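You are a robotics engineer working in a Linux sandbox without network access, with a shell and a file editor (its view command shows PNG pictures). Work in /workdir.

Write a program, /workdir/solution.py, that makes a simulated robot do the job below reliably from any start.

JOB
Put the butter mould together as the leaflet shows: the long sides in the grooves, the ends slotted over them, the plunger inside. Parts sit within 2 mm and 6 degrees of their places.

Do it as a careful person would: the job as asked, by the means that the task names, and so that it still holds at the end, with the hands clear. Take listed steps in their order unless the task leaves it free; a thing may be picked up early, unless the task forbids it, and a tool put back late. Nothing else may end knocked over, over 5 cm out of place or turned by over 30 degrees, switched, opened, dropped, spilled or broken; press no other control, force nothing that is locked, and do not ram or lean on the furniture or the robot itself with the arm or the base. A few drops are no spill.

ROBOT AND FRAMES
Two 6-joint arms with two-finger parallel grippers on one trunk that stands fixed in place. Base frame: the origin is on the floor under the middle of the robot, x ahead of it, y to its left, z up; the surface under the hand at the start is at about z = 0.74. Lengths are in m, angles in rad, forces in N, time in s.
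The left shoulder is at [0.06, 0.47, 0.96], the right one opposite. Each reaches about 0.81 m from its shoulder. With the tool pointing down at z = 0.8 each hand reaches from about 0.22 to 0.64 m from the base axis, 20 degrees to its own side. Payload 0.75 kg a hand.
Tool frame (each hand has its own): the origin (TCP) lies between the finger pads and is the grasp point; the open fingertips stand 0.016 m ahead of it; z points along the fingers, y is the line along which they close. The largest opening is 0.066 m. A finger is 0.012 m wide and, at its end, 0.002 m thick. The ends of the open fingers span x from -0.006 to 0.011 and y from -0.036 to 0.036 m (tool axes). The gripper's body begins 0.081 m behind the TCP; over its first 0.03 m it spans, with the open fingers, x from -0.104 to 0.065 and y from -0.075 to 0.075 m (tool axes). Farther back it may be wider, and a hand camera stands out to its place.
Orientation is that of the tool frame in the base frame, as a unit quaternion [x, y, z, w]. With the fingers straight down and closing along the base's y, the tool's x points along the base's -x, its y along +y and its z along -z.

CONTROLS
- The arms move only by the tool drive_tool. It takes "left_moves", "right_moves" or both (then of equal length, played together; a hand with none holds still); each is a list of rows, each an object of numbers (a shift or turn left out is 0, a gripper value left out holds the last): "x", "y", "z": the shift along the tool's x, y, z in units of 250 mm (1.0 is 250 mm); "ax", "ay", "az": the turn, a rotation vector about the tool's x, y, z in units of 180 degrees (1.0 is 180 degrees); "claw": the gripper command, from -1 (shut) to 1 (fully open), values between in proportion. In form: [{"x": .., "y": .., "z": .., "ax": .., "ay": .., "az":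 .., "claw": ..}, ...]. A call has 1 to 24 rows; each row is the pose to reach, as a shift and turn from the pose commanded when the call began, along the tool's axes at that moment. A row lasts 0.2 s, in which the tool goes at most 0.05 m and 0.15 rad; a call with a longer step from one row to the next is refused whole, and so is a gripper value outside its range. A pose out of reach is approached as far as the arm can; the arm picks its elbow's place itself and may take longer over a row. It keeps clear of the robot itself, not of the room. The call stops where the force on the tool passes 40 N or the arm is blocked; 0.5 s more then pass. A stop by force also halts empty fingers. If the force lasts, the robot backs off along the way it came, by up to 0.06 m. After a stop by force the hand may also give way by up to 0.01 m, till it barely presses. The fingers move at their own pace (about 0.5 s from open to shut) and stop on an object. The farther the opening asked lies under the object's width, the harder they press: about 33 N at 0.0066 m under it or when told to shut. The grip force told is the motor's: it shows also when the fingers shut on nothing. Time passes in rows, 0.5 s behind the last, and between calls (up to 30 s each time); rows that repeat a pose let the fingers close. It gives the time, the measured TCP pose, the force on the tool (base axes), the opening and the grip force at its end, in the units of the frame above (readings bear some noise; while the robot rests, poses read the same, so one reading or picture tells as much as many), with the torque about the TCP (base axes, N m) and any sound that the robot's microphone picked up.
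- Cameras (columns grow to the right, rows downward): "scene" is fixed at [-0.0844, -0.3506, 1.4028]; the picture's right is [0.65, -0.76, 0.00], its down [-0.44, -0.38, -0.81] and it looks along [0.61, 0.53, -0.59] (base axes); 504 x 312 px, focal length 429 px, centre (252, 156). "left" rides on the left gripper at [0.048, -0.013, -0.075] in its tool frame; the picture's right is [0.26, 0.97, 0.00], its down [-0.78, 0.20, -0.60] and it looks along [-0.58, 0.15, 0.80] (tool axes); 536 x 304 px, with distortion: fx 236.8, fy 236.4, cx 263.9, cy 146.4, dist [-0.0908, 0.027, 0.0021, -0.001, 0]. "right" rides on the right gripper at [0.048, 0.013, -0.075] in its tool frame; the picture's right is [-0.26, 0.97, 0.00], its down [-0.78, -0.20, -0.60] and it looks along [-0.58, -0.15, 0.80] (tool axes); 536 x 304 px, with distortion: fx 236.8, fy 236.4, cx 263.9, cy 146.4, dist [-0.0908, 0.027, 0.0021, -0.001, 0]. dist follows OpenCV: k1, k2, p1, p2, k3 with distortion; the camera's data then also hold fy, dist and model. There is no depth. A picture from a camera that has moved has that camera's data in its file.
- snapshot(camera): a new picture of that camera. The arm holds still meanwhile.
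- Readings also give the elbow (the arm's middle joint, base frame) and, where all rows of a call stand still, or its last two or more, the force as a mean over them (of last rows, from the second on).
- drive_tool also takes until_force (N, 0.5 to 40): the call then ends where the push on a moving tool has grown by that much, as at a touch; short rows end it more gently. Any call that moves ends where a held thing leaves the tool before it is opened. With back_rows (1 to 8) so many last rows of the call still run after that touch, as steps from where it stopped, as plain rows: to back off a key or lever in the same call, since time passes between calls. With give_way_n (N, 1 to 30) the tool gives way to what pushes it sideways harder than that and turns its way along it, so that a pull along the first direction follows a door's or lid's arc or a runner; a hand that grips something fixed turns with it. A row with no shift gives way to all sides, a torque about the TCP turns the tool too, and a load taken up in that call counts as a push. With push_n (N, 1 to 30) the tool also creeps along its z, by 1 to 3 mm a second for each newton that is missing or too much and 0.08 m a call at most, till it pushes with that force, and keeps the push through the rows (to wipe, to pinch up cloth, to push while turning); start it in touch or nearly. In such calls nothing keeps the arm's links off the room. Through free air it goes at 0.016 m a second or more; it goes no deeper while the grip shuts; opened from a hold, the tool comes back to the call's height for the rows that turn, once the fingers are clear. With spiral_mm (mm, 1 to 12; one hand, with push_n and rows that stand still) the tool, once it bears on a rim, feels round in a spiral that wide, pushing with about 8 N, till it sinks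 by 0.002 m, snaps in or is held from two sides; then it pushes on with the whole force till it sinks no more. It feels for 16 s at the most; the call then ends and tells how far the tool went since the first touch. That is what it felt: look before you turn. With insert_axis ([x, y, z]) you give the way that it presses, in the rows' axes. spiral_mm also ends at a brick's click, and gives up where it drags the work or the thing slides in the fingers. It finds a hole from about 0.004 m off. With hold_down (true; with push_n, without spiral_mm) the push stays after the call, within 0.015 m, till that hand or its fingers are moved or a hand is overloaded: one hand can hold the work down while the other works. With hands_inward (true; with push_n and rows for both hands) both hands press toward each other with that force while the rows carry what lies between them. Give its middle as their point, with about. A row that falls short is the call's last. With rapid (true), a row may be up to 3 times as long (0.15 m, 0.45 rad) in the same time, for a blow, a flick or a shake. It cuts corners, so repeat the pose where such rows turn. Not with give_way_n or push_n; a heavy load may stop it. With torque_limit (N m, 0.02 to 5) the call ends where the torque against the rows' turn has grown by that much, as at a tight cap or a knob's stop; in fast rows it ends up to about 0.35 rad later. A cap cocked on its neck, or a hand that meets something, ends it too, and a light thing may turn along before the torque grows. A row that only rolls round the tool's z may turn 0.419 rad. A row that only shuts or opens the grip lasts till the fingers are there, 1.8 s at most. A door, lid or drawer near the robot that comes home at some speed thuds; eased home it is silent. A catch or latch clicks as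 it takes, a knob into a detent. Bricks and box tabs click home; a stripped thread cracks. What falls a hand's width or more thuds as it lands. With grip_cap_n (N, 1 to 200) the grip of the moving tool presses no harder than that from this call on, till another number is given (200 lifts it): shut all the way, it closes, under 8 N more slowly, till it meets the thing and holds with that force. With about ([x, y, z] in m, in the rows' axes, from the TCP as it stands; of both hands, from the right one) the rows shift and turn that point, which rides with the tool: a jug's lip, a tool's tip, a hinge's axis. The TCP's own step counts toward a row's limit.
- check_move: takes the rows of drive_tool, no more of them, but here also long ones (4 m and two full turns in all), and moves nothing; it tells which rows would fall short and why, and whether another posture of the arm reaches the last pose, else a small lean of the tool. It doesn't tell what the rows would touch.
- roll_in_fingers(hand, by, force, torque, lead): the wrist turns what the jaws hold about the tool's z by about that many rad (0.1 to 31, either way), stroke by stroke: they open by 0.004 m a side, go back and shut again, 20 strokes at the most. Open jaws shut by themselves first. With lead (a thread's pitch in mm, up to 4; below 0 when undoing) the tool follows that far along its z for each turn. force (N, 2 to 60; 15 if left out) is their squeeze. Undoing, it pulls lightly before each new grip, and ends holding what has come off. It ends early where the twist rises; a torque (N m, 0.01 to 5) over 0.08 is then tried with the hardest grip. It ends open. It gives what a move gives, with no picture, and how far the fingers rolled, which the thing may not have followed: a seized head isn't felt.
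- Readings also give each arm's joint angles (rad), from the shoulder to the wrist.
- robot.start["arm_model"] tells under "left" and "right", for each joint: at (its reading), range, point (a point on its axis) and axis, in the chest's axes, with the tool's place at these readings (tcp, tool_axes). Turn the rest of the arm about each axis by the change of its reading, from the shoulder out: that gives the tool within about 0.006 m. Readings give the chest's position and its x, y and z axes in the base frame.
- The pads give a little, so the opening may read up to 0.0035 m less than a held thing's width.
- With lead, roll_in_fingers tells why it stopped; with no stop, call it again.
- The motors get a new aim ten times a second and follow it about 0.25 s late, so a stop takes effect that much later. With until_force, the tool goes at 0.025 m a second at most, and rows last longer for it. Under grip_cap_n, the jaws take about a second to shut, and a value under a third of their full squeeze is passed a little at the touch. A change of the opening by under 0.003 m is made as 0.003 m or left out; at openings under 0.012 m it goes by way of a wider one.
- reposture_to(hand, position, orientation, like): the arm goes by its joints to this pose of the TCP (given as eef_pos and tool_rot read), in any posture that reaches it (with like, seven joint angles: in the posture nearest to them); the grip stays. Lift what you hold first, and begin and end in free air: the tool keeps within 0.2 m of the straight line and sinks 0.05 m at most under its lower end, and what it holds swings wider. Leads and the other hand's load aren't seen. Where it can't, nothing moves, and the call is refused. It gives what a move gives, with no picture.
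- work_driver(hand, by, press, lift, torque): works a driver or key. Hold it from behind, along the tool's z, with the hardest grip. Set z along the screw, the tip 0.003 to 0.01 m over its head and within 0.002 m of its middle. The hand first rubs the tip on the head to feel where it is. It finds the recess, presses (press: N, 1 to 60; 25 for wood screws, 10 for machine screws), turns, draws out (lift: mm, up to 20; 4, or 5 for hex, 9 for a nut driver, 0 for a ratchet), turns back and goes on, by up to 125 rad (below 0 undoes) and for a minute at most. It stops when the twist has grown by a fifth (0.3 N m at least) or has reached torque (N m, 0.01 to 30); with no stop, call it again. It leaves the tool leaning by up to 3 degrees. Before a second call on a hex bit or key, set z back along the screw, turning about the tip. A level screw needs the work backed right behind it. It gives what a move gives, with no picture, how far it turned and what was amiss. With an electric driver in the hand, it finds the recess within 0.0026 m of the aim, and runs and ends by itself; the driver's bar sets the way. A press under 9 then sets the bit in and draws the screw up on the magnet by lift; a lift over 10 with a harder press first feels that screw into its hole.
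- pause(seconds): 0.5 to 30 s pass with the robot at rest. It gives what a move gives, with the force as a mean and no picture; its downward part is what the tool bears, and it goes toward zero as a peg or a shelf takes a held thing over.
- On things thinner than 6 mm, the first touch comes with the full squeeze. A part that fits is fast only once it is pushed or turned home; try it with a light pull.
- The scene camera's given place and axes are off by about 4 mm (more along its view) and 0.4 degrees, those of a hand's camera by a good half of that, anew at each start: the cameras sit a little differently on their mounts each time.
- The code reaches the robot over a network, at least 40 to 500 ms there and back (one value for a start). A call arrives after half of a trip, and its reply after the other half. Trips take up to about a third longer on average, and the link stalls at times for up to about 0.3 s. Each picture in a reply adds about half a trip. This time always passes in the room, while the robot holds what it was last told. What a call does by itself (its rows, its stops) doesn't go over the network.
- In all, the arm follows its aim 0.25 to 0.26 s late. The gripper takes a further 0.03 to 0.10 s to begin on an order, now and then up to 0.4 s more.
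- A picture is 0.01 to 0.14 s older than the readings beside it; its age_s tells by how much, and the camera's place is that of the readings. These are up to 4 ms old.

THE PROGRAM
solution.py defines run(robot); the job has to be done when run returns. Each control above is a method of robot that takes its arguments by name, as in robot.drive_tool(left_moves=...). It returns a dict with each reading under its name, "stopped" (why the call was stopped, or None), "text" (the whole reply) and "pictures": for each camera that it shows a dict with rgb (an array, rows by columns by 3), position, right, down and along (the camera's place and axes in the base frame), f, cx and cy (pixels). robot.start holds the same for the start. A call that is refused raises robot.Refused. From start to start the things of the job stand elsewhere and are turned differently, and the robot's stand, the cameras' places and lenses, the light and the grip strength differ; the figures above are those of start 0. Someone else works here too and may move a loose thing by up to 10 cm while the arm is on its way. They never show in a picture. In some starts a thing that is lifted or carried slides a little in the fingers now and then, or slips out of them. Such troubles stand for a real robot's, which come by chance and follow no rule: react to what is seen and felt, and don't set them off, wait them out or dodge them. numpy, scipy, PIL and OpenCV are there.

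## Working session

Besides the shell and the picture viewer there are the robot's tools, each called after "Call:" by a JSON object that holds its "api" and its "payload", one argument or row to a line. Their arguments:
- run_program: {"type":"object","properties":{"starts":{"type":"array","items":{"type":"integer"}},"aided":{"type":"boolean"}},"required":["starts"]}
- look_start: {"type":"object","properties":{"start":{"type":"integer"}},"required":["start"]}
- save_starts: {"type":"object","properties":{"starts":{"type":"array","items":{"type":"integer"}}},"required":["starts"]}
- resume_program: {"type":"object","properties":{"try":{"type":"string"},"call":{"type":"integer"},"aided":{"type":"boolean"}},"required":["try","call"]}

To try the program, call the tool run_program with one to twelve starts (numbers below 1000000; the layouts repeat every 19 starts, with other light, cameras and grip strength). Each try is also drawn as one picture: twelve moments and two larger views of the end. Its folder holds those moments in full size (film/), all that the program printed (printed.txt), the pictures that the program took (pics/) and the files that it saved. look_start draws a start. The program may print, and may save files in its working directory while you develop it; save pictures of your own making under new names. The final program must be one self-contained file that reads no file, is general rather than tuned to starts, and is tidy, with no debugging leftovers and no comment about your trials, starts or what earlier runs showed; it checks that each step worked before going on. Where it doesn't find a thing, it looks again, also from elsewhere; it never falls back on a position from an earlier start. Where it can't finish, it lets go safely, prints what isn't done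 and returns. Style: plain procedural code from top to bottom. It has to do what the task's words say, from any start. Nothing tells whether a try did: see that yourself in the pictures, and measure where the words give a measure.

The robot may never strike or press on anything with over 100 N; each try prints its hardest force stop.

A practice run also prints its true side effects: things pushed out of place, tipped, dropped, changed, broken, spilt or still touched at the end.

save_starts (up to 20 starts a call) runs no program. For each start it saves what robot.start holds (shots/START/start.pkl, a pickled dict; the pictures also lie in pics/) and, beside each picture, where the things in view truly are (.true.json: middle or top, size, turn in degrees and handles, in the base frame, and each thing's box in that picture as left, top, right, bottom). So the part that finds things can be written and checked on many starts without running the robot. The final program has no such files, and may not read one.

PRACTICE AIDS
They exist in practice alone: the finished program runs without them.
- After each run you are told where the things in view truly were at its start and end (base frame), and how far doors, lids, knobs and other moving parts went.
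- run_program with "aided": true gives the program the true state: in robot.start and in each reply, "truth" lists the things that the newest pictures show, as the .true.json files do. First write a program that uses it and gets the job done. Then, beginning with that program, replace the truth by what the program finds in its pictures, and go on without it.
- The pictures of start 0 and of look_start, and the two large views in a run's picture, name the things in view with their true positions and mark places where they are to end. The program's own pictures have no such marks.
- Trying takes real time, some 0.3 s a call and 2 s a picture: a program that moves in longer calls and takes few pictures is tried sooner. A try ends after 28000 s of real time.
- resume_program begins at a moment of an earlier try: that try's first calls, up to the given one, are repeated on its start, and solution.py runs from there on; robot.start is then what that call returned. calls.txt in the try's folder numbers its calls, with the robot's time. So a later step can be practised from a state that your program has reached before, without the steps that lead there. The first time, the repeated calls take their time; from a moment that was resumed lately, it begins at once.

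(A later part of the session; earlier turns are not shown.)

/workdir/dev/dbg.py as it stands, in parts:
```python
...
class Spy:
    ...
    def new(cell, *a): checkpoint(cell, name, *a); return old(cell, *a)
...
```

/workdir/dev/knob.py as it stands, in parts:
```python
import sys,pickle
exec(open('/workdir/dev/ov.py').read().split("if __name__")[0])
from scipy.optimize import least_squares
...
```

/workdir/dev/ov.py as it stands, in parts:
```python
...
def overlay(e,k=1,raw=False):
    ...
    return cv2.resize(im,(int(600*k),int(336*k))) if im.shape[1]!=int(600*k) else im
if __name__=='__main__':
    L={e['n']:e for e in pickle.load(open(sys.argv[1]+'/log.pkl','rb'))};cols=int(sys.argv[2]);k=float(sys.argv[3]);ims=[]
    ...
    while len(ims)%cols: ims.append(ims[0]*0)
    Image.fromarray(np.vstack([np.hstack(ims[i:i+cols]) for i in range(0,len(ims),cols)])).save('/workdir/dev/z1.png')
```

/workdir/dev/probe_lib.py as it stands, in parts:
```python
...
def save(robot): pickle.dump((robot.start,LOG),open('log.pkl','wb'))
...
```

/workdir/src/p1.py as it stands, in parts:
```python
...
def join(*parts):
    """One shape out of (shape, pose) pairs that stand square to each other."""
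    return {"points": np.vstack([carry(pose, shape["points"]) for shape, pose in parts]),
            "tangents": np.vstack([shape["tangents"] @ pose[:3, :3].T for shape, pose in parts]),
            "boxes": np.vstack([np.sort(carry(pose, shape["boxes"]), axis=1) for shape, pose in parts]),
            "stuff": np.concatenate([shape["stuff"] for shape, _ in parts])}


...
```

Call:
{"api": "run_program", "payload": {
  "starts": [300,301,302,303,304,305,306,307],
  "aided": true
}}

```text
start 300: the program ran to its end; ended at 898 s after 522 calls; force stops 0; side effects: none; picture: runs/045_start300/film.png
truly, at the start (base frame, m): butter mould base middle [0.423, 0.073, 0.751], turned -113.0 degrees; long mould side middle [0.706, 0.482, 0.778], turned -38.0 degrees; short mould end middle [0.654, -0.253, 0.774], turned -27.0 degrees; long mould side middle [0.671, 0.438, 0.778], turned -38.0 degrees; short mould end middle [0.629, -0.303, 0.774], turned -27.0 degrees; butter mould plunger middle [0.58, 0.298, 0.783], turned 8.0 degrees; draining block middle [0.641, -0.278, 0.75], turned -117.0 degrees
truly, at the end (base frame, m): butter mould base middle [0.407, 0.091, 0.751], turned -113.0 degrees; long mould side middle [0.438, 0.078, 0.785], turned -113.0 degrees; short mould end middle [0.386, 0.04, 0.788], turned 157.0 degrees; long mould side middle [0.377, 0.104, 0.785], turned -113.0 degrees; short mould end middle [0.429, 0.142, 0.788], turned 157.0 degrees; butter mould plunger middle [0.407, 0.09, 0.805], turned 67.0 degrees; draining block middle [0.687, 0.459, 0.75], turned -128.0 degrees
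Trouble: the left arm was stopped: INJECTED drop of end 1
Trouble: the end 1 has moved
Trouble: the left arm was stopped: INJECTED drop of plunger
The mould is together.
cpu 57 s, pictures 162

start 301: the program ran to its end; ended at 654 s after 390 calls; force stops 0; side effects: none; picture: runs/045_start301/film.png
truly, at the start (base frame, m): butter mould base middle [0.547, 0.162, 0.751], turned 36.0 degrees; long mould side middle [0.532, 0.573, 0.778], turned -25.0 degrees; short mould end middle [0.524, -0.249, 0.774], turned 15.0 degrees; long mould side middle [0.508, 0.522, 0.778], turned -25.0 degrees; short mould end middle [0.539, -0.303, 0.774], turned 15.0 degrees; butter mould plunger middle [0.6, 0.394, 0.783], turned -37.0 degrees; draining block middle [0.532, -0.276, 0.75], turned -75.0 degrees
truly, at the end (base frame, m): butter mould base middle [0.506, 0.187, 0.751], turned 36.0 degrees; long mould side middle [0.528, 0.158, 0.785], turned 36.0 degrees; short mould end middle [0.524, -0.249, 0.774], turned 15.0 degrees; long mould side middle [0.484, 0.217, 0.785], turned 36.0 degrees; short mould end middle [0.474, 0.184, 0.803], turned 126.0 degrees; butter mould plunger middle [0.6, 0.394, 0.783], turned -37.0 degrees; draining block middle [0.519, 0.546, 0.75], turned -115.0 degrees
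Trouble: the left arm was stopped: INJECTED drop of end 2
Trouble: the base isn't as it was
Trouble: the base isn't as it was
Trouble: the base wasn't found
Trouble: the base wasn't found
Trouble: the base wasn't found
Trouble: the base wasn't found
Trouble: the base wasn't found
Trouble: the base wasn't found
Trouble: the base wasn't found
Not done. Still to be put in: long, long, end, end, plunger
cpu 35 s, pictures 118

start 302: the program ran to its end; ended at 1161 s after 618 calls; force stops 0; side effects: none; picture: runs/045_start302/film.png
truly, at the start (base frame, m): butter mould base middle [0.526, 0.188, 0.751], turned 21.0 degrees; long mould side middle [0.462, 0.578, 0.778], turned 40.0 degrees; short mould end middle [0.677, -0.193, 0.774], turned -34.0 degrees; long mould side middle [0.498, 0.534, 0.778], turned 40.0 degrees; short mould end middle [0.646, -0.239, 0.774], turned -34.0 degrees; butter mould plunger middle [0.608, 0.454, 0.783], turned 87.0 degrees; burnt flame crown middle [0.46, -0.64, 0.747], turned -90.0 degrees; pan support middle [0.6, -0.56, 0.759], turned -90.0 degrees; new flame crown middle [0.5, -0.43, 0.747], turned -90.0 degrees
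truly, at the end (base frame, m): butter mould base middle [0.492, 0.208, 0.751], turned 21.0 degrees; long mould side middle [0.481, 0.239, 0.785], turned 21.0 degrees; short mould end middle [0.441, 0.189, 0.788], turned 111.0 degrees; long mould side middle [0.505, 0.177, 0.785], turned -159.0 degrees; short mould end middle [0.545, 0.228, 0.789], turned 111.0 degrees; butter mould plunger middle [0.492, 0.208, 0.805], turned 21.0 degrees; draining block middle [0.48, 0.556, 0.75], turned -51.0 degrees
Trouble: the left arm was stopped: INJECTED drop of long 2
Trouble: the plunger has moved
Trouble: the left arm was stopped: INJECTED drop of plunger
The mould is together.
cpu 99 s, pictures 195

start 303: the program ran to its end; ended at 841 s after 489 calls; force stops 0; side effects: none; picture: runs/045_start303/film.png
truly, at the start (base frame, m): butter mould base middle [0.556, 0.113, 0.751], turned 124.0 degrees; long mould side middle [0.566, 0.57, 0.778], turned -31.0 degrees; short mould end middle [0.558, -0.155, 0.774], turned -28.0 degrees; long mould side middle [0.537, 0.522, 0.778], turned -31.0 degrees; short mould end middle [0.532, -0.204, 0.774], turned -28.0 degrees; butter mould plunger middle [0.54, 0.359, 0.783], turned 143.0 degrees; draining block middle [0.545, -0.179, 0.75], turned -118.0 degrees; new flame crown middle [0.5, -0.43, 0.747], turned -90.0 degrees; knurled brass nut middle [0.46, -0.55, 0.746], turned -90.0 degrees
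truly, at the end (base frame, m): butter mould base middle [0.469, 0.178, 0.751], turned 125.0 degrees; long mould side middle [0.441, 0.16, 0.785], turned -55.0 degrees; short mould end middle [0.436, 0.224, 0.789], turned 35.0 degrees; long mould side middle [0.495, 0.198, 0.785], turned -55.0 degrees; short mould end middle [0.499, 0.133, 0.788], turned -145.0 degrees; butter mould plunger middle [0.467, 0.178, 0.805], turned 125.0 degrees; knurled brass nut middle [0.46, -0.55, 0.746], turned -90.0 degrees; new flame crown middle [0.5, -0.43, 0.747], turned -90.0 degrees; burnt flame crown middle [0.46, -0.64, 0.747], turned -90.0 degrees; pan support middle [0.6, -0.56, 0.759], turned -90.0 degrees; enamel burner cap middle [0.64, -0.42, 0.744], turned -90.0 degrees; draining block middle [0.543, -0.182, 0.75], turned -118.0 degrees
Trouble: the left arm was stopped: INJECTED drop of long 1
Trouble: the left arm was stopped: stopped in row 6 (left hand): the held thing left the tool; the commanded pose is now the measured one
Trouble: the left arm was stopped: INJECTED drop of end 1
The mould is together.
cpu 69 s, pictures 147

start 304: the program ran to its end; ended at 1898 s after 947 calls; force stops 0; side effects: none; picture: runs/045_start304/film.png
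truly, at the start (base frame, m): butter mould base middle [0.474, 0.153, 0.751], turned -119.0 degrees; long mould side middle [0.455, 0.6, 0.778], turned -18.0 degrees; short mould end middle [0.51, -0.124, 0.774], turned 18.0 degrees; long mould side middle [0.438, 0.547, 0.778], turned -18.0 degrees; short mould end middle [0.528, -0.177, 0.774], turned 18.0 degrees; butter mould plunger middle [0.509, 0.345, 0.783], turned 11.0 degrees; draining block middle [0.519, -0.151, 0.75], turned -72.0 degrees
truly, at the end (base frame, m): butter mould base middle [0.477, 0.15, 0.751], turned -120.0 degrees; long mould side middle [0.506, 0.134, 0.785], turned -120.0 degrees; short mould end middle [0.45, 0.103, 0.788], turned 150.0 degrees; long mould side middle [0.448, 0.167, 0.785], turned -120.0 degrees; short mould end middle [0.504, 0.198, 0.788], turned 150.0 degrees; butter mould plunger middle [0.478, 0.151, 0.805], turned 60.0 degrees; knurled brass nut middle [0.46, -0.55, 0.746], turned -90.0 degrees; new flame crown middle [0.5, -0.43, 0.747], turned -90.0 degrees; burnt flame crown middle [0.46, -0.64, 0.747], turned -90.0 degrees; pan support middle [0.6, -0.56, 0.759], turned -90.0 degrees; enamel burner cap middle [0.64, -0.42, 0.744], turned -90.0 degrees; draining block middle [0.519, -0.151, 0.75], turned -71.0 degrees
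Trouble: the long 2 didn't go in
Trouble: the left arm was stopped: INJECTED drop of end 2
Trouble: the long 2 wasn't found
Trouble: the left arm was stopped: INJECTED drop of end 1
The mould is together.
cpu 283 s, pictures 319

start 305: the program ran to its end; ended at 931 s after 474 calls; force stops 0; side effects: none; picture: runs/045_start305/film.png
truly, at the start (base frame, m): butter mould base middle [0.553, 0.09, 0.751], turned 127.0 degrees; long mould side middle [0.51, 0.559, 0.778], turned 2.0 degrees; short mould end middle [0.601, -0.206, 0.774], turned -30.0 degrees; long mould side middle [0.512, 0.503, 0.778], turned 2.0 degrees; short mould end middle [0.573, -0.254, 0.774], turned -30.0 degrees; butter mould plunger middle [0.637, 0.357, 0.783], turned 32.0 degrees; draining block middle [0.587, -0.23, 0.75], turned -120.0 degrees; new flame crown middle [0.55, -0.48, 0.747], turned -90.0 degrees; enamel burner cap middle [0.69, -0.47, 0.744], turned -90.0 degrees; knurled brass nut middle [0.51, -0.6, 0.746], turned -90.0 degrees
truly, at the end (base frame, m): butter mould base middle [0.462, 0.16, 0.751], turned 128.0 degrees; long mould side middle [0.435, 0.14, 0.785], turned -52.0 degrees; short mould end middle [0.428, 0.204, 0.789], turned 37.0 degrees; long mould side middle [0.488, 0.181, 0.785], turned -53.0 degrees; short mould end middle [0.496, 0.117, 0.789], turned -143.0 degrees; butter mould plunger middle [0.461, 0.16, 0.805], turned 127.0 degrees; new flame crown middle [0.55, -0.48, 0.747], turned -90.0 degrees; knurled brass nut middle [0.51, -0.6, 0.746], turned -90.0 degrees; burnt flame crown middle [0.51, -0.69, 0.747], turned -90.0 degrees; pan support middle [0.65, -0.61, 0.759], turned -90.0 degrees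; draining block middle [0.585, -0.232, 0.75], turned -120.0 degrees; enamel burner cap middle [0.69, -0.47, 0.744], turned -90.0 degrees
Trouble: the left arm was stopped: INJECTED drop of end 1
Trouble: the left arm was stopped: INJECTED drop of plunger
The mould is together.
cpu 45 s, pictures 139

start 306: the program ran to its end; ended at 2170 s after 665 calls; force stops 0; side effects: none; picture: runs/045_start306/film.png
truly, at the start (base frame, m): butter mould base middle [0.522, 0.15, 0.751], turned 148.0 degrees; long mould side middle [0.453, 0.587, 0.778], turned -23.0 degrees; short mould end middle [0.446, -0.133, 0.774], turned 9.0 degrees; long mould side middle [0.431, 0.536, 0.778], turned -23.0 degrees; short mould end middle [0.454, -0.189, 0.774], turned 9.0 degrees; butter mould plunger middle [0.568, 0.37, 0.783], turned -179.0 degrees; draining block middle [0.45, -0.161, 0.75], turned -81.0 degrees; new flame crown middle [0.5, -0.43, 0.747], turned -90.0 degrees; enamel burner cap middle [0.64, -0.42, 0.744], turned -90.0 degrees
truly, at the end (base frame, m): butter mould base middle [0.513, 0.248, 0.751], turned 149.0 degrees; long mould side middle [0.494, 0.216, 0.785], turned -31.0 degrees; short mould end middle [0.446, -0.134, 0.774], turned 9.0 degrees; long mould side middle [0.53, 0.278, 0.785], turned -31.0 degrees; short mould end middle [0.553, 0.24, 0.842], turned -120.0 degrees; butter mould plunger middle [0.568, 0.37, 0.783], turned -179.0 degrees; knurled brass nut middle [0.46, -0.55, 0.746], turned -90.0 degrees; new flame crown middle [0.5, -0.43, 0.747], turned -90.0 degrees; burnt flame crown middle [0.46, -0.64, 0.747], turned -90.0 degrees; pan support middle [0.6, -0.56, 0.759], turned -90.0 degrees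; enamel burner cap middle [0.64, -0.42, 0.744], turned -90.0 degrees; draining block middle [0.45, -0.161, 0.75], turned -81.0 degrees
Trouble: the base has moved
Trouble: the left arm was stopped: INJECTED drop of end 2
Trouble: the end 2 wasn't found
Trouble: the end 2 wasn't found
Trouble: the end 2 wasn't found
Trouble: the end 2 wasn't found
Trouble: the end 2 wasn't found
Trouble: the end 2 wasn't found
Trouble: the end 2 wasn't found
Trouble: the end 2 wasn't found
Not done. Still to be put in: end, end, plunger
cpu 894 s, pictures 250

start 307: the program ran to its end; ended at 2106 s after 849 calls; force stops 0; side effects: none; picture: runs/045_start307/film.png
truly, at the start (base frame, m): butter mould base middle [0.459, 0.114, 0.751], turned 48.0 degrees; long mould side middle [0.496, 0.619, 0.778], turned 18.0 degrees; short mould end middle [0.655, -0.172, 0.774], turned -39.0 degrees; long mould side middle [0.514, 0.566, 0.778], turned 18.0 degrees; short mould end middle [0.62, -0.216, 0.774], turned -39.0 degrees; butter mould plunger middle [0.595, 0.422, 0.783], turned -9.0 degrees; new flame crown middle [0.5, -0.43, 0.747], turned -90.0 degrees; draining block middle [0.638, -0.194, 0.75], turned -129.0 degrees; enamel burner cap middle [0.64, -0.42, 0.744], turned -90.0 degrees; knurled brass nut middle [0.46, -0.55, 0.746], turned -90.0 degrees
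truly, at the end (base frame, m): butter mould base middle [0.441, 0.143, 0.751], turned 62.0 degrees; long mould side middle [0.412, 0.157, 0.785], turned -118.0 degrees; short mould end middle [0.654, -0.173, 0.774], turned -38.0 degrees; long mould side middle [0.47, 0.126, 0.785], turned -118.0 degrees; short mould end middle [0.458, 0.174, 0.815], turned 152.0 degrees; butter mould plunger middle [0.595, 0.422, 0.783], turned -9.0 degrees; knurled brass nut middle [0.46, -0.55, 0.746], turned -90.0 degrees; new flame crown middle [0.5, -0.43, 0.747], turned -90.0 degrees; burnt flame crown middle [0.46, -0.64, 0.747], turned -90.0 degrees; pan support middle [0.6, -0.56, 0.759], turned -90.0 degrees; enamel burner cap middle [0.64, -0.42, 0.744], turned -90.0 degrees
Trouble: the left arm was stopped: INJECTED drop of end 2
Trouble: the end 2 wasn't found
Trouble: the end 2 wasn't found
Trouble: the end 2 wasn't found
Trouble: the end 2 wasn't found
Trouble: the end 2 wasn't found
Trouble: the end 2 wasn't found
Trouble: the end 2 wasn't found
Trouble: the end 2 wasn't found
Trouble: the end 2 has moved
Not done. Still to be put in: end, end, plunger
cpu 622 s, pictures 270
```

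```bash
cd /workdir; ls -la runs/045_start30*/log.pkl; for s in 301 306 307; do echo == $s; sed -n '/INJECTED/,$p' runs/045_start$s/dbg.txt | grep -v "VIEW.*rise [1-9]" | cut -c1-175 | head -32; done
```

```text
-rw-r--r-- 1 agent agent  92402500 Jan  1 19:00 runs/045_start300/log.pkl
-rw-r--r-- 1 agent agent  63017410 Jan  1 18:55 runs/045_start301/log.pkl
-rw-r--r-- 1 agent agent 110041916 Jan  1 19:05 runs/045_start302/log.pkl
-rw-r--r-- 1 agent agent  82650724 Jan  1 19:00 runs/045_start303/log.pkl
-rw-r--r-- 1 agent agent 184761753 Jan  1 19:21 runs/045_start304/log.pkl
-rw-r--r-- 1 agent agent  79298917 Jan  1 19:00 runs/045_start305/log.pkl
-rw-r--r-- 1 agent agent 170883274 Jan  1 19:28 runs/045_start306/log.pkl
-rw-r--r-- 1 agent agent 181973957 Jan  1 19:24 runs/045_start307/log.pkl
== 301
c122 p40 TROUBLE the left arm was stopped: INJECTED drop of end 2
c122 p40 CHECKPOINT recover
c132 p41 sight left base FAILED fits 3 m0.00 s0 z0.0 moved [0.0 0.0 0.0 | -0.00 -0.00 0.00]
c134 p42 sight left base FAILED fits 4 m0.00 s0 z0.0 moved [0.0 0.0 0.0 | -0.00 -0.00 0.00]
c136 p43 sight left base FAILED fits 3 m0.00 s0 z0.0 moved [0.0 0.0 0.0 | -0.00 -0.00 0.00]
c138 p44 sight left base FAILED fits 3 m0.00 s0 z0.0 moved [0.0 0.0 0.0 | -0.00 -0.00 0.00]
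c138 p44 TROUBLE the base isn't as it was
c138 p44 CHECKPOINT recover
c148 p45 sight left base FAILED fits 3 m0.00 s0 z0.0 moved [0.0 0.0 0.0 | -0.00 -0.00 0.00]
c150 p46 sight left base FAILED fits 3 m0.00 s0 z0.0 moved [0.0 0.0 0.0 | -0.00 -0.00 0.00]
c152 p47 sight left base FAILED fits 3 m0.00 s0 z0.0 moved [0.0 0.0 0.0 | -0.00 -0.00 0.00]
c154 p48 sight left base FAILED fits 4 m0.95 s3 z0.0 moved [0.0 0.0 0.0 | -0.00 -0.00 0.00]
c154 p48 TROUBLE the base isn't as it was
c154 p48 CHECKPOINT recover
c190 p58 TROUBLE the base wasn't found
c190 p58 CHECKPOINT recover
c223 p68 TROUBLE the base wasn't found
c223 p68 CHECKPOINT recover
c256 p78 TROUBLE the base wasn't found
c256 p78 CHECKPOINT recover
c289 p88 TROUBLE the base wasn't found
c289 p88 CHECKPOINT recover
c322 p98 TROUBLE the base wasn't found
c322 p98 CHECKPOINT recover
c355 p108 TROUBLE the base wasn't found
c355 p108 CHECKPOINT recover
c388 p118 TROUBLE the base wasn't found
c390 p118 left offsets [-0.43  0.24  0.09  2.95  1.32  1.92] mount [ 3.16 -0.33  0.87 -0.13  0.06  0.15]
c390 p118 right offsets [ 0.32 -0.1  -0.1  -0.44  0.93  2.42] mount [-0.15 -0.3  -0.45  0.01  0.01 -0.  ]
== 306
c116 p36 TROUBLE the left arm was stopped: INJECTED drop of end 2
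c116 p36 CHECKPOINT recover
c126 p37 sight left base ok fits 5 m0.77 s130 z0.3 moved [1.0 -0.2 -0.0 | -0.00 0.00 0.18]
c126 p37 CHECKPOINT find_lost
c128 p38 sight left base ok fits 2 m0.82 s162 z0.5 moved [-0.2 0.1 0.0 | 0.00 0.00 0.08]
c131 p39 sight left base ok fits 5 m0.75 s172 z0.6 moved [-0.1 -0.2 0.0 | 0.00 -0.00 -0.06]
c131 p39 VIEW end 2 rise 0 0.17 [ 2.11 -1.51  5.18  0.08  1.71  0.53]
c131 p39 VIEW end 2 rise 0 0.15 [ 1.17 -0.95  0.44  0.31  0.52  0.2 ]
c133 p40 SEARCH end 2  e0.95 s88 [592.4 234.9 793.3 | -22.71 -22.91 61.08] true-est [-26.   2.  26.] tilt 0  5s
c135 p41 SEARCH end 2 hint e0.78 s32 [577.3 289.8 846.3 | 132.70 75.14 -43.66] true-est [-17. -35.  16.] tilt 0  6s
c137 p42 SEARCH end 2 hint e0.94 s27 [574.8 154.8 747.7 | 12.10 -35.92 -117.00] true-est [-12.  76.  72.] tilt 0  4s
c139 p43 SEARCH end 2  e0.80 s59 [583.5 302.6 846.3 | 127.24 72.45 -54.50] true-est [-21. -46.  14.] tilt 0  5s
c141 p44 SEARCH end 2 hint e0.75 s54 [551.5 167.5 796.9 | -81.35 135.49 -32.68] true-est [-11.  77.  68.] tilt 0  5s
c143 p45 SEARCH end 2 hint e0.83 s60 [530.6 323.7 742.1 | 29.26 -8.00 -30.58] true-est [ 29. -72.  77.] tilt 0  6s
c145 p46 SEARCH end 2  e0.81 s51 [549.7 198.7 779.9 | -7.45 5.96 56.09] true-est [ 3. 37. 36.] tilt 0  5s
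c147 p47 SEARCH end 2 hint e0.88 s31 [590.9 303.2 747.0 | 4.38 2.42 60.84] true-est [-40. -62.  69.] tilt 0  5s
c149 p48 SEARCH end 2 hint e0.93 s35 [622.5 226.0 754.5 | 28.66 -23.33 -112.08] true-est [-56.  12.  65.] tilt 0  4s
c151 p49 SEARCH end 2  False False ['[ 446. -134.  774.] yaw 9.0 tilt 0', '[553. 240. 842.] yaw -120.0 tilt 0'] 4s
c153 p50 SEARCH end 2  e0.68 s31 [567.0 222.5 787.2 | -2.10 10.56 -115.82] true-est [-17.  21.  29.] tilt 0  2s
c155 p51 SEARCH end 2 hint False False ['[ 446. -134.  774.] yaw 9.0 tilt 0', '[553. 240. 842.] yaw -120.0 tilt 0'] 7s
c157 p52 SEARCH end 2 hint e0.71 s21 [467.7 -412.0 756.3 | -57.42 75.96 -63.96] true-est [-48. 280.  17.] tilt 0  6s
c161 p53 SEARCH end 2  e0.90 s21 [620.3 408.7 754.8 | -79.39 -50.18 56.73] true-est [ -43. -178.   87.] tilt 0  4s
c165 p54 SEARCH end 2 hint False False ['[ 446. -134.  774.] yaw 9.0 tilt 0', '[553. 240. 842.] yaw -120.0 tilt 0'] 2s
c167 p55 SEARCH end 2 hint e0.96 s23 [583.5 129.4 767.3 | 72.46 106.32 62.64] true-est [-53. 103.  87.] tilt 0  5s
c169 p56 SEARCH end 2  e0.83 s40 [565.7 235.4 801.8 | 1.71 5.75 -112.42] true-est [-13.   7.  14.] tilt 0  5s
c171 p57 SEARCH end 2 hint e0.75 s29 [574.2 281.9 760.3 | -6.71 19.31 57.55] true-est [-27. -48.  57.] tilt 0  5s
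c173 p58 SEARCH end 2 hint e0.73 s65 [553.5 199.8 789.0 | -12.99 6.99 53.16] true-est [-1. 34. 27.] tilt 0  6s
c177 p59 SEARCH end 2  e0.81 s21 [635.0 355.5 746.8 | 7.32 -4.63 63.74] true-est [ -82. -112.   69.] tilt 0  4s
c181 p60 SEARCH end 2 hint False False ['[ 446. -134.  774.] yaw 9.0 tilt 0', '[553. 240. 842.] yaw -120.0 tilt 0'] 3s
c183 p61 SEARCH end 2 hint False False ['[ 446. -134.  774.] yaw 9.0 tilt 0', '[553. 240. 842.] yaw -120.0 tilt 0'] 4s
c185 p62 SEARCH end 2  False False ['[ 446. -134.  774.] yaw 9.0 tilt 0', '[553. 240. 842.] yaw -120.0 tilt 0'] 4s
c187 p63 SEARCH end 2  False False ['[ 446. -134.  774.] yaw 9.0 tilt 0', '[553. 240. 842.] yaw -120.0 tilt 0'] 2s
== 307
c163 p50 TROUBLE the left arm was stopped: INJECTED drop of end 2
c163 p50 CHECKPOINT recover
c173 p51 sight left base ok fits 1 m0.88 s221 z0.8 moved [-0.0 0.1 0.0 | -0.00 0.00 -0.01]
c173 p51 CHECKPOINT find_lost
c175 p52 sight left base ok fits 1 m0.94 s188 z0.8 moved [-0.3 0.2 0.0 | -0.01 -0.00 0.03]
c178 p53 sight left base ok fits 5 m0.74 s119 z0.1 moved [-0.3 -0.9 -0.0 | -0.00 0.00 0.08]
c178 p53 VIEW end 2 rise 0 0.37 [-3.34 -2.36  4.82  0.6  -0.48 -0.16]
c178 p53 VIEW end 2 rise 0 0.08 [-0.05 -0.2   3.71  0.09 -0.09 -0.09]
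c180 p54 SEARCH end 2  False False ['[ 654. -173.  774.] yaw -38.0 tilt 0', '[484. 144. 815.] yaw 139.0 tilt 0'] 2s
c182 p55 SEARCH end 2  e0.97 s33 [552.2 172.4 745.4 | 25.98 -25.94 -45.19] true-est [-54. -23.  48.] tilt 0  3s
c184 p56 SEARCH end 2 hint e0.76 s24 [474.9 -417.4 753.9 | -60.62 73.96 -61.76] true-est [153. 245.  20.] tilt 0  2s
c188 p57 SEARCH end 2 hint False False ['[ 654. -173.  774.] yaw -38.0 tilt 0', '[484. 144. 815.] yaw 139.0 tilt 0'] 2s
c192 p58 SEARCH end 2  e0.73 s23 [473.6 -417.6 755.6 | -58.95 71.84 -59.65] true-est [154. 244.  17.] tilt 0  4s
c196 p59 SEARCH end 2 hint e0.72 s38 [738.1 -34.0 743.4 | -13.23 25.71 -132.60] true-est [ -92. -132.    6.] tilt 0  4s
c198 p60 SEARCH end 2 hint False False ['[ 654. -173.  774.] yaw -38.0 tilt 0', '[484. 144. 815.] yaw 139.0 tilt 0'] 3s
c202 p61 SEARCH end 2  e0.74 s32 [522.3 -411.3 758.3 | 89.13 -54.32 -68.84] true-est [157. 244.  18.] tilt 0  3s
c206 p62 SEARCH end 2 hint False False ['[ 654. -173.  774.] yaw -38.0 tilt 0', '[484. 144. 815.] yaw 139.0 tilt 0'] 4s
c208 p63 SEARCH end 2 hint False False ['[ 654. -173.  774.] yaw -38.0 tilt 0', '[484. 144. 815.] yaw 139.0 tilt 0'] 2s
c212 p64 SEARCH end 2  False False ['[ 654. -173.  774.] yaw -38.0 tilt 0', '[484. 144. 815.] yaw 139.0 tilt 0'] 1s
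c216 p65 SEARCH end 2  e0.69 s64 [418.6 55.4 766.8 | -10.66 -83.82 117.77] true-est [ 77. 110.  38.] tilt 0  5s
c220 p66 SEARCH end 2 hint e0.86 s38 [538.3 167.6 753.5 | -7.71 -6.88 133.68] true-est [-51. -22.  35.] tilt 0  3s
c222 p67 SEARCH end 2 hint e0.73 s23 [474.5 -413.5 756.0 | -59.76 74.38 -61.82] true-est [153. 241.  18.] tilt 0  3s
c224 p68 SEARCH end 2  False False ['[ 654. -173.  774.] yaw -38.0 tilt 0', '[484. 144. 815.] yaw 139.0 tilt 0'] 2s
c228 p69 SEARCH end 2  e0.89 s36 [456.2 117.6 811.6 | 29.92 81.47 116.79] true-est [12.  8. -6.] tilt 0  6s
c232 p70 SEARCH end 2 hint False False ['[ 654. -173.  774.] yaw -38.0 tilt 0', '[484. 144. 815.] yaw 139.0 tilt 0'] 2s
c234 p71 SEARCH end 2 hint e0.72 s20 [473.3 -418.4 753.9 | -57.41 69.86 -58.79] true-est [154. 244.  18.] tilt 0  3s
c236 p72 SEARCH end 2  False False ['[ 654. -173.  774.] yaw -38.0 tilt 0', '[484. 144. 815.] yaw 139.0 tilt 0'] 3s
c238 p73 SEARCH end 2  False False ['[ 654. -173.  774.] yaw -38.0 tilt 0', '[484. 144. 815.] yaw 139.0 tilt 0'] 1s
c238 p73 TROUBLE the end 2 wasn't found
c238 p73 CHECKPOINT recover
c245 p74 sight left base ok fits 1 m0.89 s219 z0.6 moved [0.2 -0.0 -0.0 | -0.00 0.00 -0.02]
c245 p74 CHECKPOINT find_lost
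```

```bash
cd /workdir && cat > dev/ovm2.py <<'E'
"ovm2.py cols scale run:n[,n..] ... : overlays from several runs"
import sys
sys.argv[0]='x'; src=open('/workdir/dev/ov.py').read().split("if __name__")[0]; exec(src)
cols=int(sys.argv[1]);k=float(sys.argv[2]);ims=[]
for a in sys.argv[3:]:
    r,ns=a.split(':'); L={e['n']:e for e in pickle.load(open('/workdir/runs/%s/log.pkl'%r.replace('_','_start'),'rb'))}
    for n in ns.split(','): ims.append(overlay(L[int(n.rstrip('r'))],k,n.endswith('r')))
ims=[cv2.resize(i,ims[0].shape[1::-1]) for i in ims]
while len(ims)%cols: ims.append(ims[0]*0)
Image.fromarray(np.vstack([np.hstack(ims[i:i+cols]) for i in range(0,len(ims),cols)])).save('/workdir/dev/z1.png')
E
python dev/ovm2.py 3 0.9 045_301:39r,41r,43r 045_306:38,40,41,42,43,46 045_307:52,54,55
```

```text
(no output)
```

View /workdir/dev/z1.png

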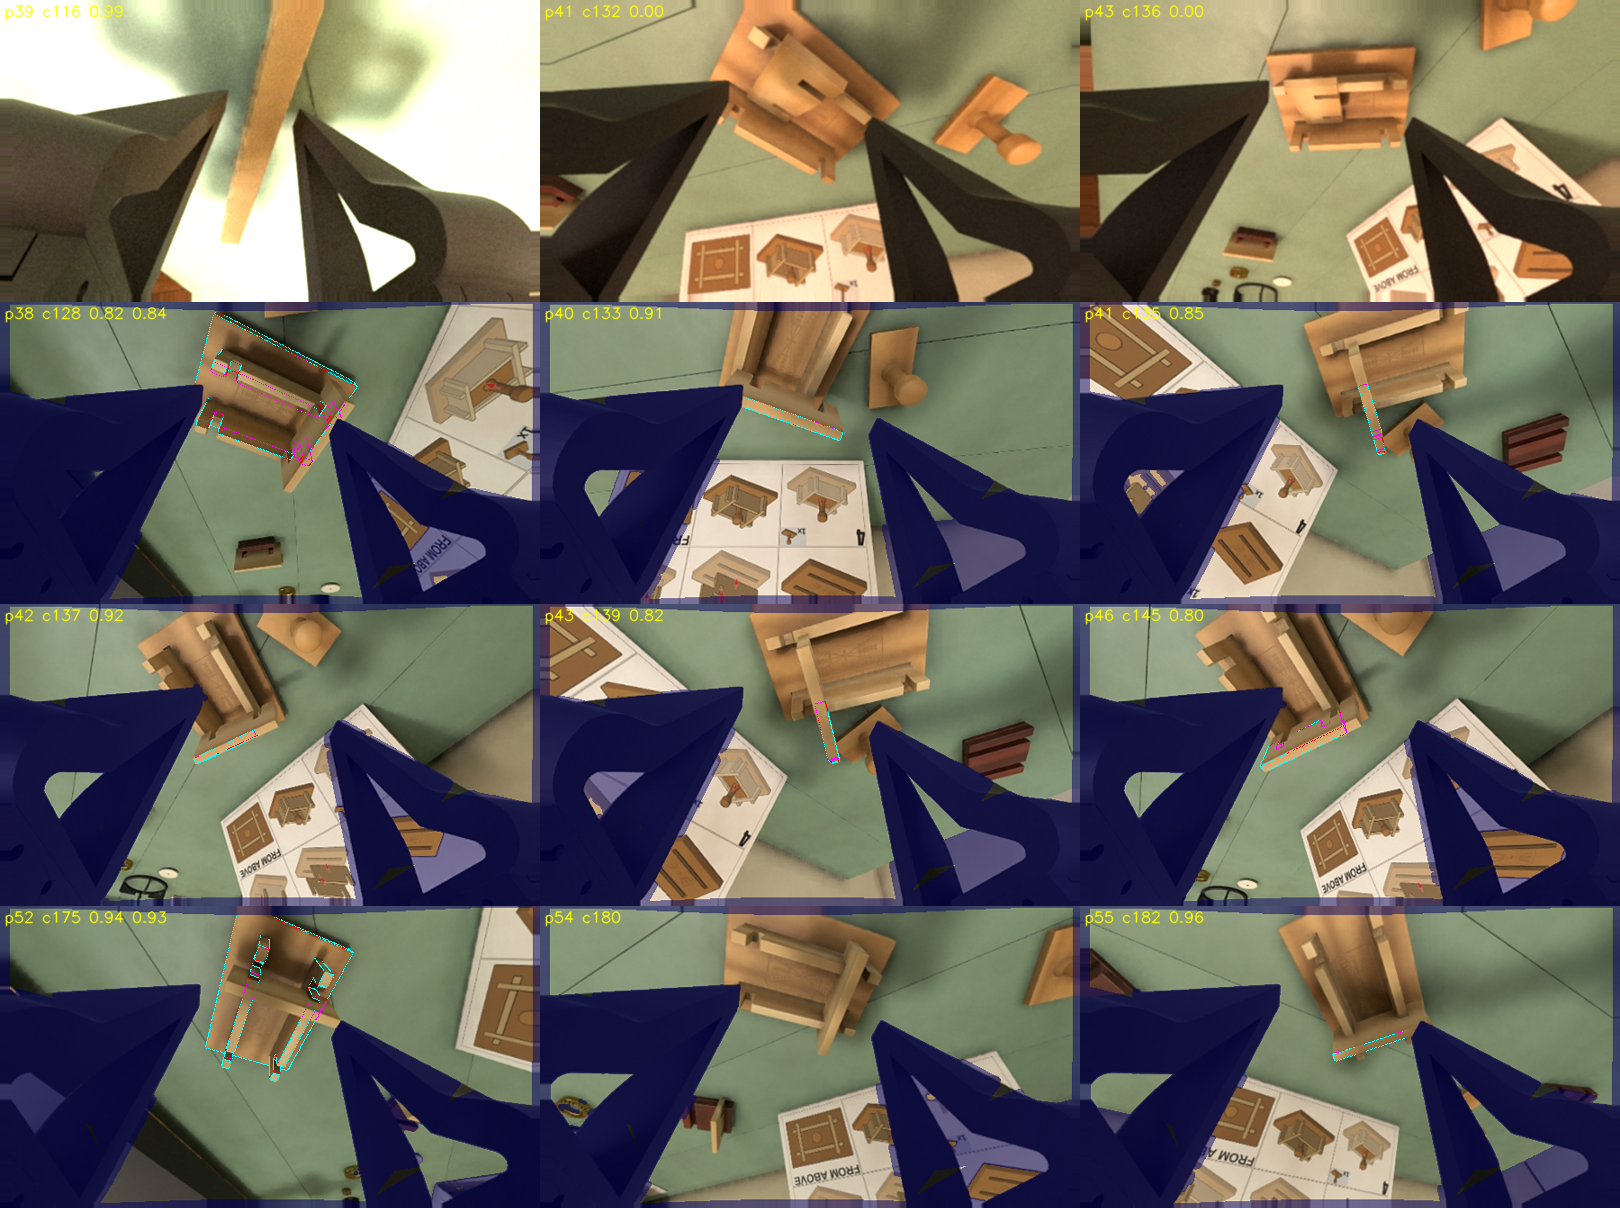

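```bash
cd /workdir; ls shots | tr '\n' ' '; python - <<'E'
import pickle,numpy as np,cv2
L={e['n']:e for e in pickle.load(open('/workdir/runs/045_start301/log.pkl','rb'))}
for n in (2,10,20,30,39,41,43):
    rgb=np.asarray(L[n]['picture']['rgb'],np.float32); s=cv2.GaussianBlur(rgb,(0,0),.8)+4; r,g,b=s.transpose(2,0,1)
    gr=(g>1.02*r)&(g>1.1*b)&(g>50); loose=(g>0.9*r)&(g>1.1*b)&(g>50)
    print(n,gr.sum(),np.median(s[gr],0),loose.sum(),np.median(s[loose],0))
E
```

```text
0 1 10 11 12 13 14 15 16 17 18 2 3 4 5 6 7 8 9 2 0 [nan nan nan] 62876 [147.44998  144.6571   102.804794]
10 76 [105.90416 108.26497  77.11801] 64849 [150.97461 149.11963 108.05877]
20 0 [nan nan nan] 59038 [141.75708 139.29703  98.28467]
30 0 [nan nan nan] 68424 [161.11502 156.61508 115.15722]
39 341 [63.391712 64.97667  47.44829 ] 86353 [163.5974   158.71124  114.143845]
41 0 [nan nan nan] 66296 [149.72086 146.9525  105.13043]
43 0 [nan nan nan] 76932 [159.88414 155.54532 112.6198 ]
numpy/_core/fromnumeric.py:3860: RuntimeWarning: Mean of empty slice.
  return _methods._mean(a, axis=axis, dtype=dtype,
numpy/_core/_methods.py:136: RuntimeWarning: invalid value encountered in divide
  ret = um.true_divide(
```

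Call:
{"api": "save_starts", "payload": {
  "starts": [500,501,502,503,504,505,506,507,508,509,510,511,512,513,514,515,516,517,518,519]
}}

```text
shots/500: start.pkl, pics/000_scene.true.json, pics/000_right.true.json, pics/000_left.true.json
shots/501: start.pkl, pics/000_scene.true.json, pics/000_right.true.json, pics/000_left.true.json
shots/502: start.pkl, pics/000_scene.true.json, pics/000_right.true.json, pics/000_left.true.json
shots/503: start.pkl, pics/000_scene.true.json, pics/000_right.true.json, pics/000_left.true.json
shots/504: start.pkl, pics/000_scene.true.json, pics/000_right.true.json, pics/000_left.true.json
shots/505: start.pkl, pics/000_scene.true.json, pics/000_right.true.json, pics/000_left.true.json
shots/506: start.pkl, pics/000_scene.true.json, pics/000_right.true.json, pics/000_left.true.json
shots/507: start.pkl, pics/000_scene.true.json, pics/000_right.true.json, pics/000_left.true.json
shots/508: start.pkl, pics/000_scene.true.json, pics/000_right.true.json, pics/000_left.true.json
shots/509: start.pkl, pics/000_scene.true.json, pics/000_right.true.json, pics/000_left.true.json
shots/510: start.pkl, pics/000_scene.true.json, pics/000_right.true.json, pics/000_left.true.json
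shots/511: start.pkl, pics/000_scene.true.json, pics/000_right.true.json, pics/000_left.true.json
shots/512: start.pkl, pics/000_scene.true.json, pics/000_right.true.json, pics/000_left.true.json
shots/513: start.pkl, pics/000_scene.true.json, pics/000_right.true.json, pics/000_left.true.json
shots/514: start.pkl, pics/000_scene.true.json, pics/000_right.true.json, pics/000_left.true.json
shots/515: start.pkl, pics/000_scene.true.json, pics/000_right.true.json, pics/000_left.true.json
shots/516: start.pkl, pics/000_scene.true.json, pics/000_right.true.json, pics/000_left.true.json
shots/517: start.pkl, pics/000_scene.true.json, pics/000_right.true.json, pics/000_left.true.json
shots/518: start.pkl, pics/000_scene.true.json, pics/000_right.true.json, pics/000_left.true.json
shots/519: start.pkl, pics/000_scene.true.json, pics/000_right.true.json, pics/000_left.true.json
```

Call:
{"api": "save_starts", "payload": {
  "starts": [520,521,522,523,524,525,526,527,528,529,530,531,532,533,534,535,536,537,538,539]
}}

```text
shots/520: start.pkl, pics/000_scene.true.json, pics/000_right.true.json, pics/000_left.true.json
shots/521: start.pkl, pics/000_scene.true.json, pics/000_right.true.json, pics/000_left.true.json
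shots/522: start.pkl, pics/000_scene.true.json, pics/000_right.true.json, pics/000_left.true.json
shots/523: start.pkl, pics/000_scene.true.json, pics/000_right.true.json, pics/000_left.true.json
shots/524: start.pkl, pics/000_scene.true.json, pics/000_right.true.json, pics/000_left.true.json
shots/525: start.pkl, pics/000_scene.true.json, pics/000_right.true.json, pics/000_left.true.json
shots/526: start.pkl, pics/000_scene.true.json, pics/000_right.true.json, pics/000_left.true.json
shots/527: start.pkl, pics/000_scene.true.json, pics/000_right.true.json, pics/000_left.true.json
shots/528: start.pkl, pics/000_scene.true.json, pics/000_right.true.json, pics/000_left.true.json
shots/529: start.pkl, pics/000_scene.true.json, pics/000_right.true.json, pics/000_left.true.json
shots/530: start.pkl, pics/000_scene.true.json, pics/000_right.true.json, pics/000_left.true.json
shots/531: start.pkl, pics/000_scene.true.json, pics/000_right.true.json, pics/000_left.true.json
shots/532: start.pkl, pics/000_scene.true.json, pics/000_right.true.json, pics/000_left.true.json
shots/533: start.pkl, pics/000_scene.true.json, pics/000_right.true.json, pics/000_left.true.json
shots/534: start.pkl, pics/000_scene.true.json, pics/000_right.true.json, pics/000_left.true.json
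shots/535: start.pkl, pics/000_scene.true.json, pics/000_right.true.json, pics/000_left.true.json
shots/536: start.pkl, pics/000_scene.true.json, pics/000_right.true.json, pics/000_left.true.json
shots/537: start.pkl, pics/000_scene.true.json, pics/000_right.true.json, pics/000_left.true.json
shots/538: start.pkl, pics/000_scene.true.json, pics/000_right.true.json, pics/000_left.true.json
shots/539: start.pkl, pics/000_scene.true.json, pics/000_right.true.json, pics/000_left.true.json
```

Call:
{"api": "save_starts", "payload": {
  "starts": [540,541,542,543,544,545,546,547,548,549,550,551,552,553,554,555,556,557,558,301]
}}

```text
shots/540: start.pkl, pics/000_scene.true.json, pics/000_right.true.json, pics/000_left.true.json
shots/541: start.pkl, pics/000_scene.true.json, pics/000_right.true.json, pics/000_left.true.json
shots/542: start.pkl, pics/000_scene.true.json, pics/000_right.true.json, pics/000_left.true.json
shots/543: start.pkl, pics/000_scene.true.json, pics/000_right.true.json, pics/000_left.true.json
shots/544: start.pkl, pics/000_scene.true.json, pics/000_right.true.json, pics/000_left.true.json
shots/545: start.pkl, pics/000_scene.true.json, pics/000_right.true.json, pics/000_left.true.json
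shots/546: start.pkl, pics/000_scene.true.json, pics/000_right.true.json, pics/000_left.true.json
shots/547: start.pkl, pics/000_scene.true.json, pics/000_right.true.json, pics/000_left.true.json
shots/548: start.pkl, pics/000_scene.true.json, pics/000_right.true.json, pics/000_left.true.json
shots/549: start.pkl, pics/000_scene.true.json, pics/000_right.true.json, pics/000_left.true.json
shots/550: start.pkl, pics/000_scene.true.json, pics/000_right.true.json, pics/000_left.true.json
shots/551: start.pkl, pics/000_scene.true.json, pics/000_right.true.json, pics/000_left.true.json
shots/552: start.pkl, pics/000_scene.true.json, pics/000_right.true.json, pics/000_left.true.json
shots/553: start.pkl, pics/000_scene.true.json, pics/000_right.true.json, pics/000_left.true.json
shots/554: start.pkl, pics/000_scene.true.json, pics/000_right.true.json, pics/000_left.true.json
shots/555: start.pkl, pics/000_scene.true.json, pics/000_right.true.json, pics/000_left.true.json
shots/556: start.pkl, pics/000_scene.true.json, pics/000_right.true.json, pics/000_left.true.json
shots/557: start.pkl, pics/000_scene.true.json, pics/000_right.true.json, pics/000_left.true.json
shots/558: start.pkl, pics/000_scene.true.json, pics/000_right.true.json, pics/000_left.true.json
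shots/301: start.pkl, pics/000_scene.true.json, pics/000_right.true.json, pics/000_left.true.json
```

```bash
cd /workdir && cat > dev/t_col.py <<'E'
import pickle,glob,numpy as np,cv2
def table_colour(smooth):
    """dominant chroma among the lit pixels that are greener than wood"""
    r,g,b=smooth.transpose(2,0,1)
    lit=(g>50)&(g>0.85*r)&(g>1.02*b)
    return lit
rows=[]
for d in sorted(glob.glob('/workdir/shots/*'),key=lambda d:int(d.split('/')[-1])):
    S=pickle.load(open(d+'/start.pkl','rb'))
    for c in ('left','right','scene'):
        rgb=np.asarray(S['pictures'][c]['rgb'],np.float32); s=cv2.GaussianBlur(rgb,(0,0),.8)+4; r,g,b=s.transpose(2,0,1)
        gr=(g>1.02*r)&(g>1.1*b)&(g>50)
        green=np.log(g/r)+np.log(g/b)   # insensitive to warm/cool
        m=(g>50)&(green>0.22)&(g>.88*r)
        old=np.median(s[gr],0) if gr.sum()>300 else np.array([112,126,98.]); new=np.median(s[m],0)
        rows.append((d.split('/')[-1],c,gr.sum(),m.sum(),np.log(new[0]/new[1]),np.log(new[1]/new[2]),new[1],*np.log(old/new)))
A=np.array([r[2:] for r in rows],float)
print('warm',np.percentile(A[:,2],[0,1,5,50,95,99,100]).round(3));print('yellow',np.percentile(A[:,3],[0,1,5,50,95,99,100]).round(3));print('green',np.percentile(A[:,3]-A[:,2],[0,1,5,50,95,99,100]).round(3));print('level',np.percentile(A[:,4],[0,1,5,50,95,99,100]).round())
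for r in rows:
    if r[2]<.6*r[3] or abs(np.array(r[7:])).max()>.06 or r[5]<.13: print(r[:4],np.round(r[4:],2))
E
python dev/t_col.py
```

```text
warm [-0.208 -0.184 -0.159 -0.108 -0.063 -0.024  0.014]
yellow [0.17  0.191 0.214 0.266 0.309 0.334 0.356]
green [0.291 0.309 0.327 0.375 0.411 0.426 0.439]
level [ 98. 105. 112. 139. 168. 185. 227.]
('301', 'left', np.int64(0), np.int64(71178)) [ 1.000e-02  3.300e-01  1.498e+02 -3.000e-01 -1.700e-01 -9.000e-02]
('532', 'right', np.int64(20848), np.int64(90012)) [-1.0000e-02  3.2000e-01  1.4705e+02 -4.0000e-02 -3.0000e-02 -4.0000e-02]
('534', 'left', np.int64(10436), np.int64(73416)) [ -0.     0.33 134.76  -0.19  -0.16  -0.15]
```

```bash
cd /workdir && cat > dev/t_col2.py <<'E'
import pickle,glob,numpy as np,cv2,warnings
warnings.simplefilter('ignore')
for d in sorted(glob.glob('/workdir/runs/04[1245]*/log.pkl'))+sorted(glob.glob('/workdir/runs/0[23]*/log.pkl'))[-8:]:
    out={0.22:[],0.26:[],0.29:[]};N=[];O=[]
    for e in pickle.load(open(d,'rb'))[:130]:
        if not ('dist' in e['picture']): continue
        rgb=np.asarray(e['picture']['rgb'],np.float32); s=cv2.GaussianBlur(rgb,(0,0),.8)+4; r,g,b=s.transpose(2,0,1)
        gr=(g>1.02*r)&(g>1.1*b)&(g>50); old=np.median(s[gr],0); O.append(gr.sum())
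        for t in out:
            m=(g>50)&(g*g>np.exp(t)*r*b)&(g>.92*r); new=np.median(s[m],0); l=np.log(new/old); out[t].append((abs(l[0]-l[1]),abs(l[1]-l[2]),abs(l[1]),m.sum()))
    print(d.split('/')[-2],'old min n',min(O),' | '.join('%.2f: %s n%d'%(t,np.nanmax(np.array(v)[:,:3],0).round(3),np.array(v)[:,3].min()) for t,v in out.items()))
E
python dev/t_col2.py
```

```text
042_start203 old min n 27454 0.22: [0.003 0.002 0.034] n28783 | 0.26: [0.009 0.005 0.066] n28094 | 0.29: [0.011 0.009 0.083] n26309
044_start203 old min n 46573 0.22: [0.002 0.001 0.004] n47751 | 0.26: [0.002 0.003 0.01 ] n47253 | 0.29: [0.005 0.005 0.035] n46439
045_start300 old min n 30926 0.22: [0.006 0.007 0.021] n32069 | 0.26: [0.017 0.012 0.079] n25744 | 0.29: [0.019 0.013 0.104] n21522
045_start301 old min n 0 0.22: [0.055 0.041 0.896] n42184 | 0.26: [0.055 0.042 0.898] n36048 | 0.29: [0.054 0.039 0.891] n19659
045_start302 old min n 34108 0.22: [0.005 0.008 0.023] n35704 | 0.26: [0.005 0.008 0.021] n35430 | 0.29: [0.006 0.017 0.029] n35159
045_start303 old min n 38267 0.22: [0.005 0.006 0.03 ] n38943 | 0.26: [0.005 0.008 0.029] n38631 | 0.29: [0.005 0.009 0.05 ] n35168
045_start304 old min n 33490 0.22: [0.006 0.011 0.034] n35895 | 0.26: [0.006 0.019 0.064] n28195 | 0.29: [0.008 0.03  0.088] n20910
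045_start305 old min n 39587 0.22: [0.005 0.016 0.017] n40518 | 0.26: [0.008 0.02  0.031] n37472 | 0.29: [0.01  0.024 0.057] n29445
045_start306 old min n 22829 0.22: [0.019 0.009 0.015] n22915 | 0.26: [0.007 0.006 0.011] n22507 | 0.29: [0.016 0.007 0.013] n22384
045_start307 old min n 42344 0.22: [0.022 0.013 0.011] n43882 | 0.26: [0.002 0.001 0.01 ] n43430 | 0.29: [0.002 0.003 0.01 ] n43035
026_start1 old min n 48976 0.22: [0.003 0.003 0.014] n49760 | 0.26: [0.003 0.003 0.01 ] n49600 | 0.29: [0.002 0.005 0.007] n49361
026_start2 old min n 51448 0.22: [0.001 0.002 0.006] n52972 | 0.26: [0.002 0.001 0.003] n52428 | 0.29: [0.003 0.002 0.012] n49506
027_start2 old min n 36004 0.22: [0.008 0.015 0.016] n37059 | 0.26: [0.012 0.023 0.048] n35131 | 0.29: [0.015 0.036 0.077] n30122
027_start5 old min n 44883 0.22: [0.003 0.002 0.007] n45747 | 0.26: [0.003 0.006 0.012] n45423 | 0.29: [0.004 0.009 0.036] n44977
029_start13 old min n 45025 0.22: [0.    0.001 0.   ] n44655 | 0.26: [0.01  0.006 0.035] n30994 | 0.29: [0.016 0.013 0.056] n16325
032_start32 old min n 51802 0.22: [0.002 0.001 0.004] n53315 | 0.26: [0.003 0.005 0.017] n52723 | 0.29: [0.006 0.005 0.026] n51440
036_start43 old min n 41557 0.22: [0.001 0.002 0.004] n42220 | 0.26: [0.006 0.011 0.024] n40294 | 0.29: [0.011 0.019 0.052] n32730
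037_start46 old min n 44224 0.22: [0.002 0.003 0.011] n45598 | 0.26: [0.001 0.004 0.005] n45357 | 0.29: [0.007 0.008 0.006] n44893
```

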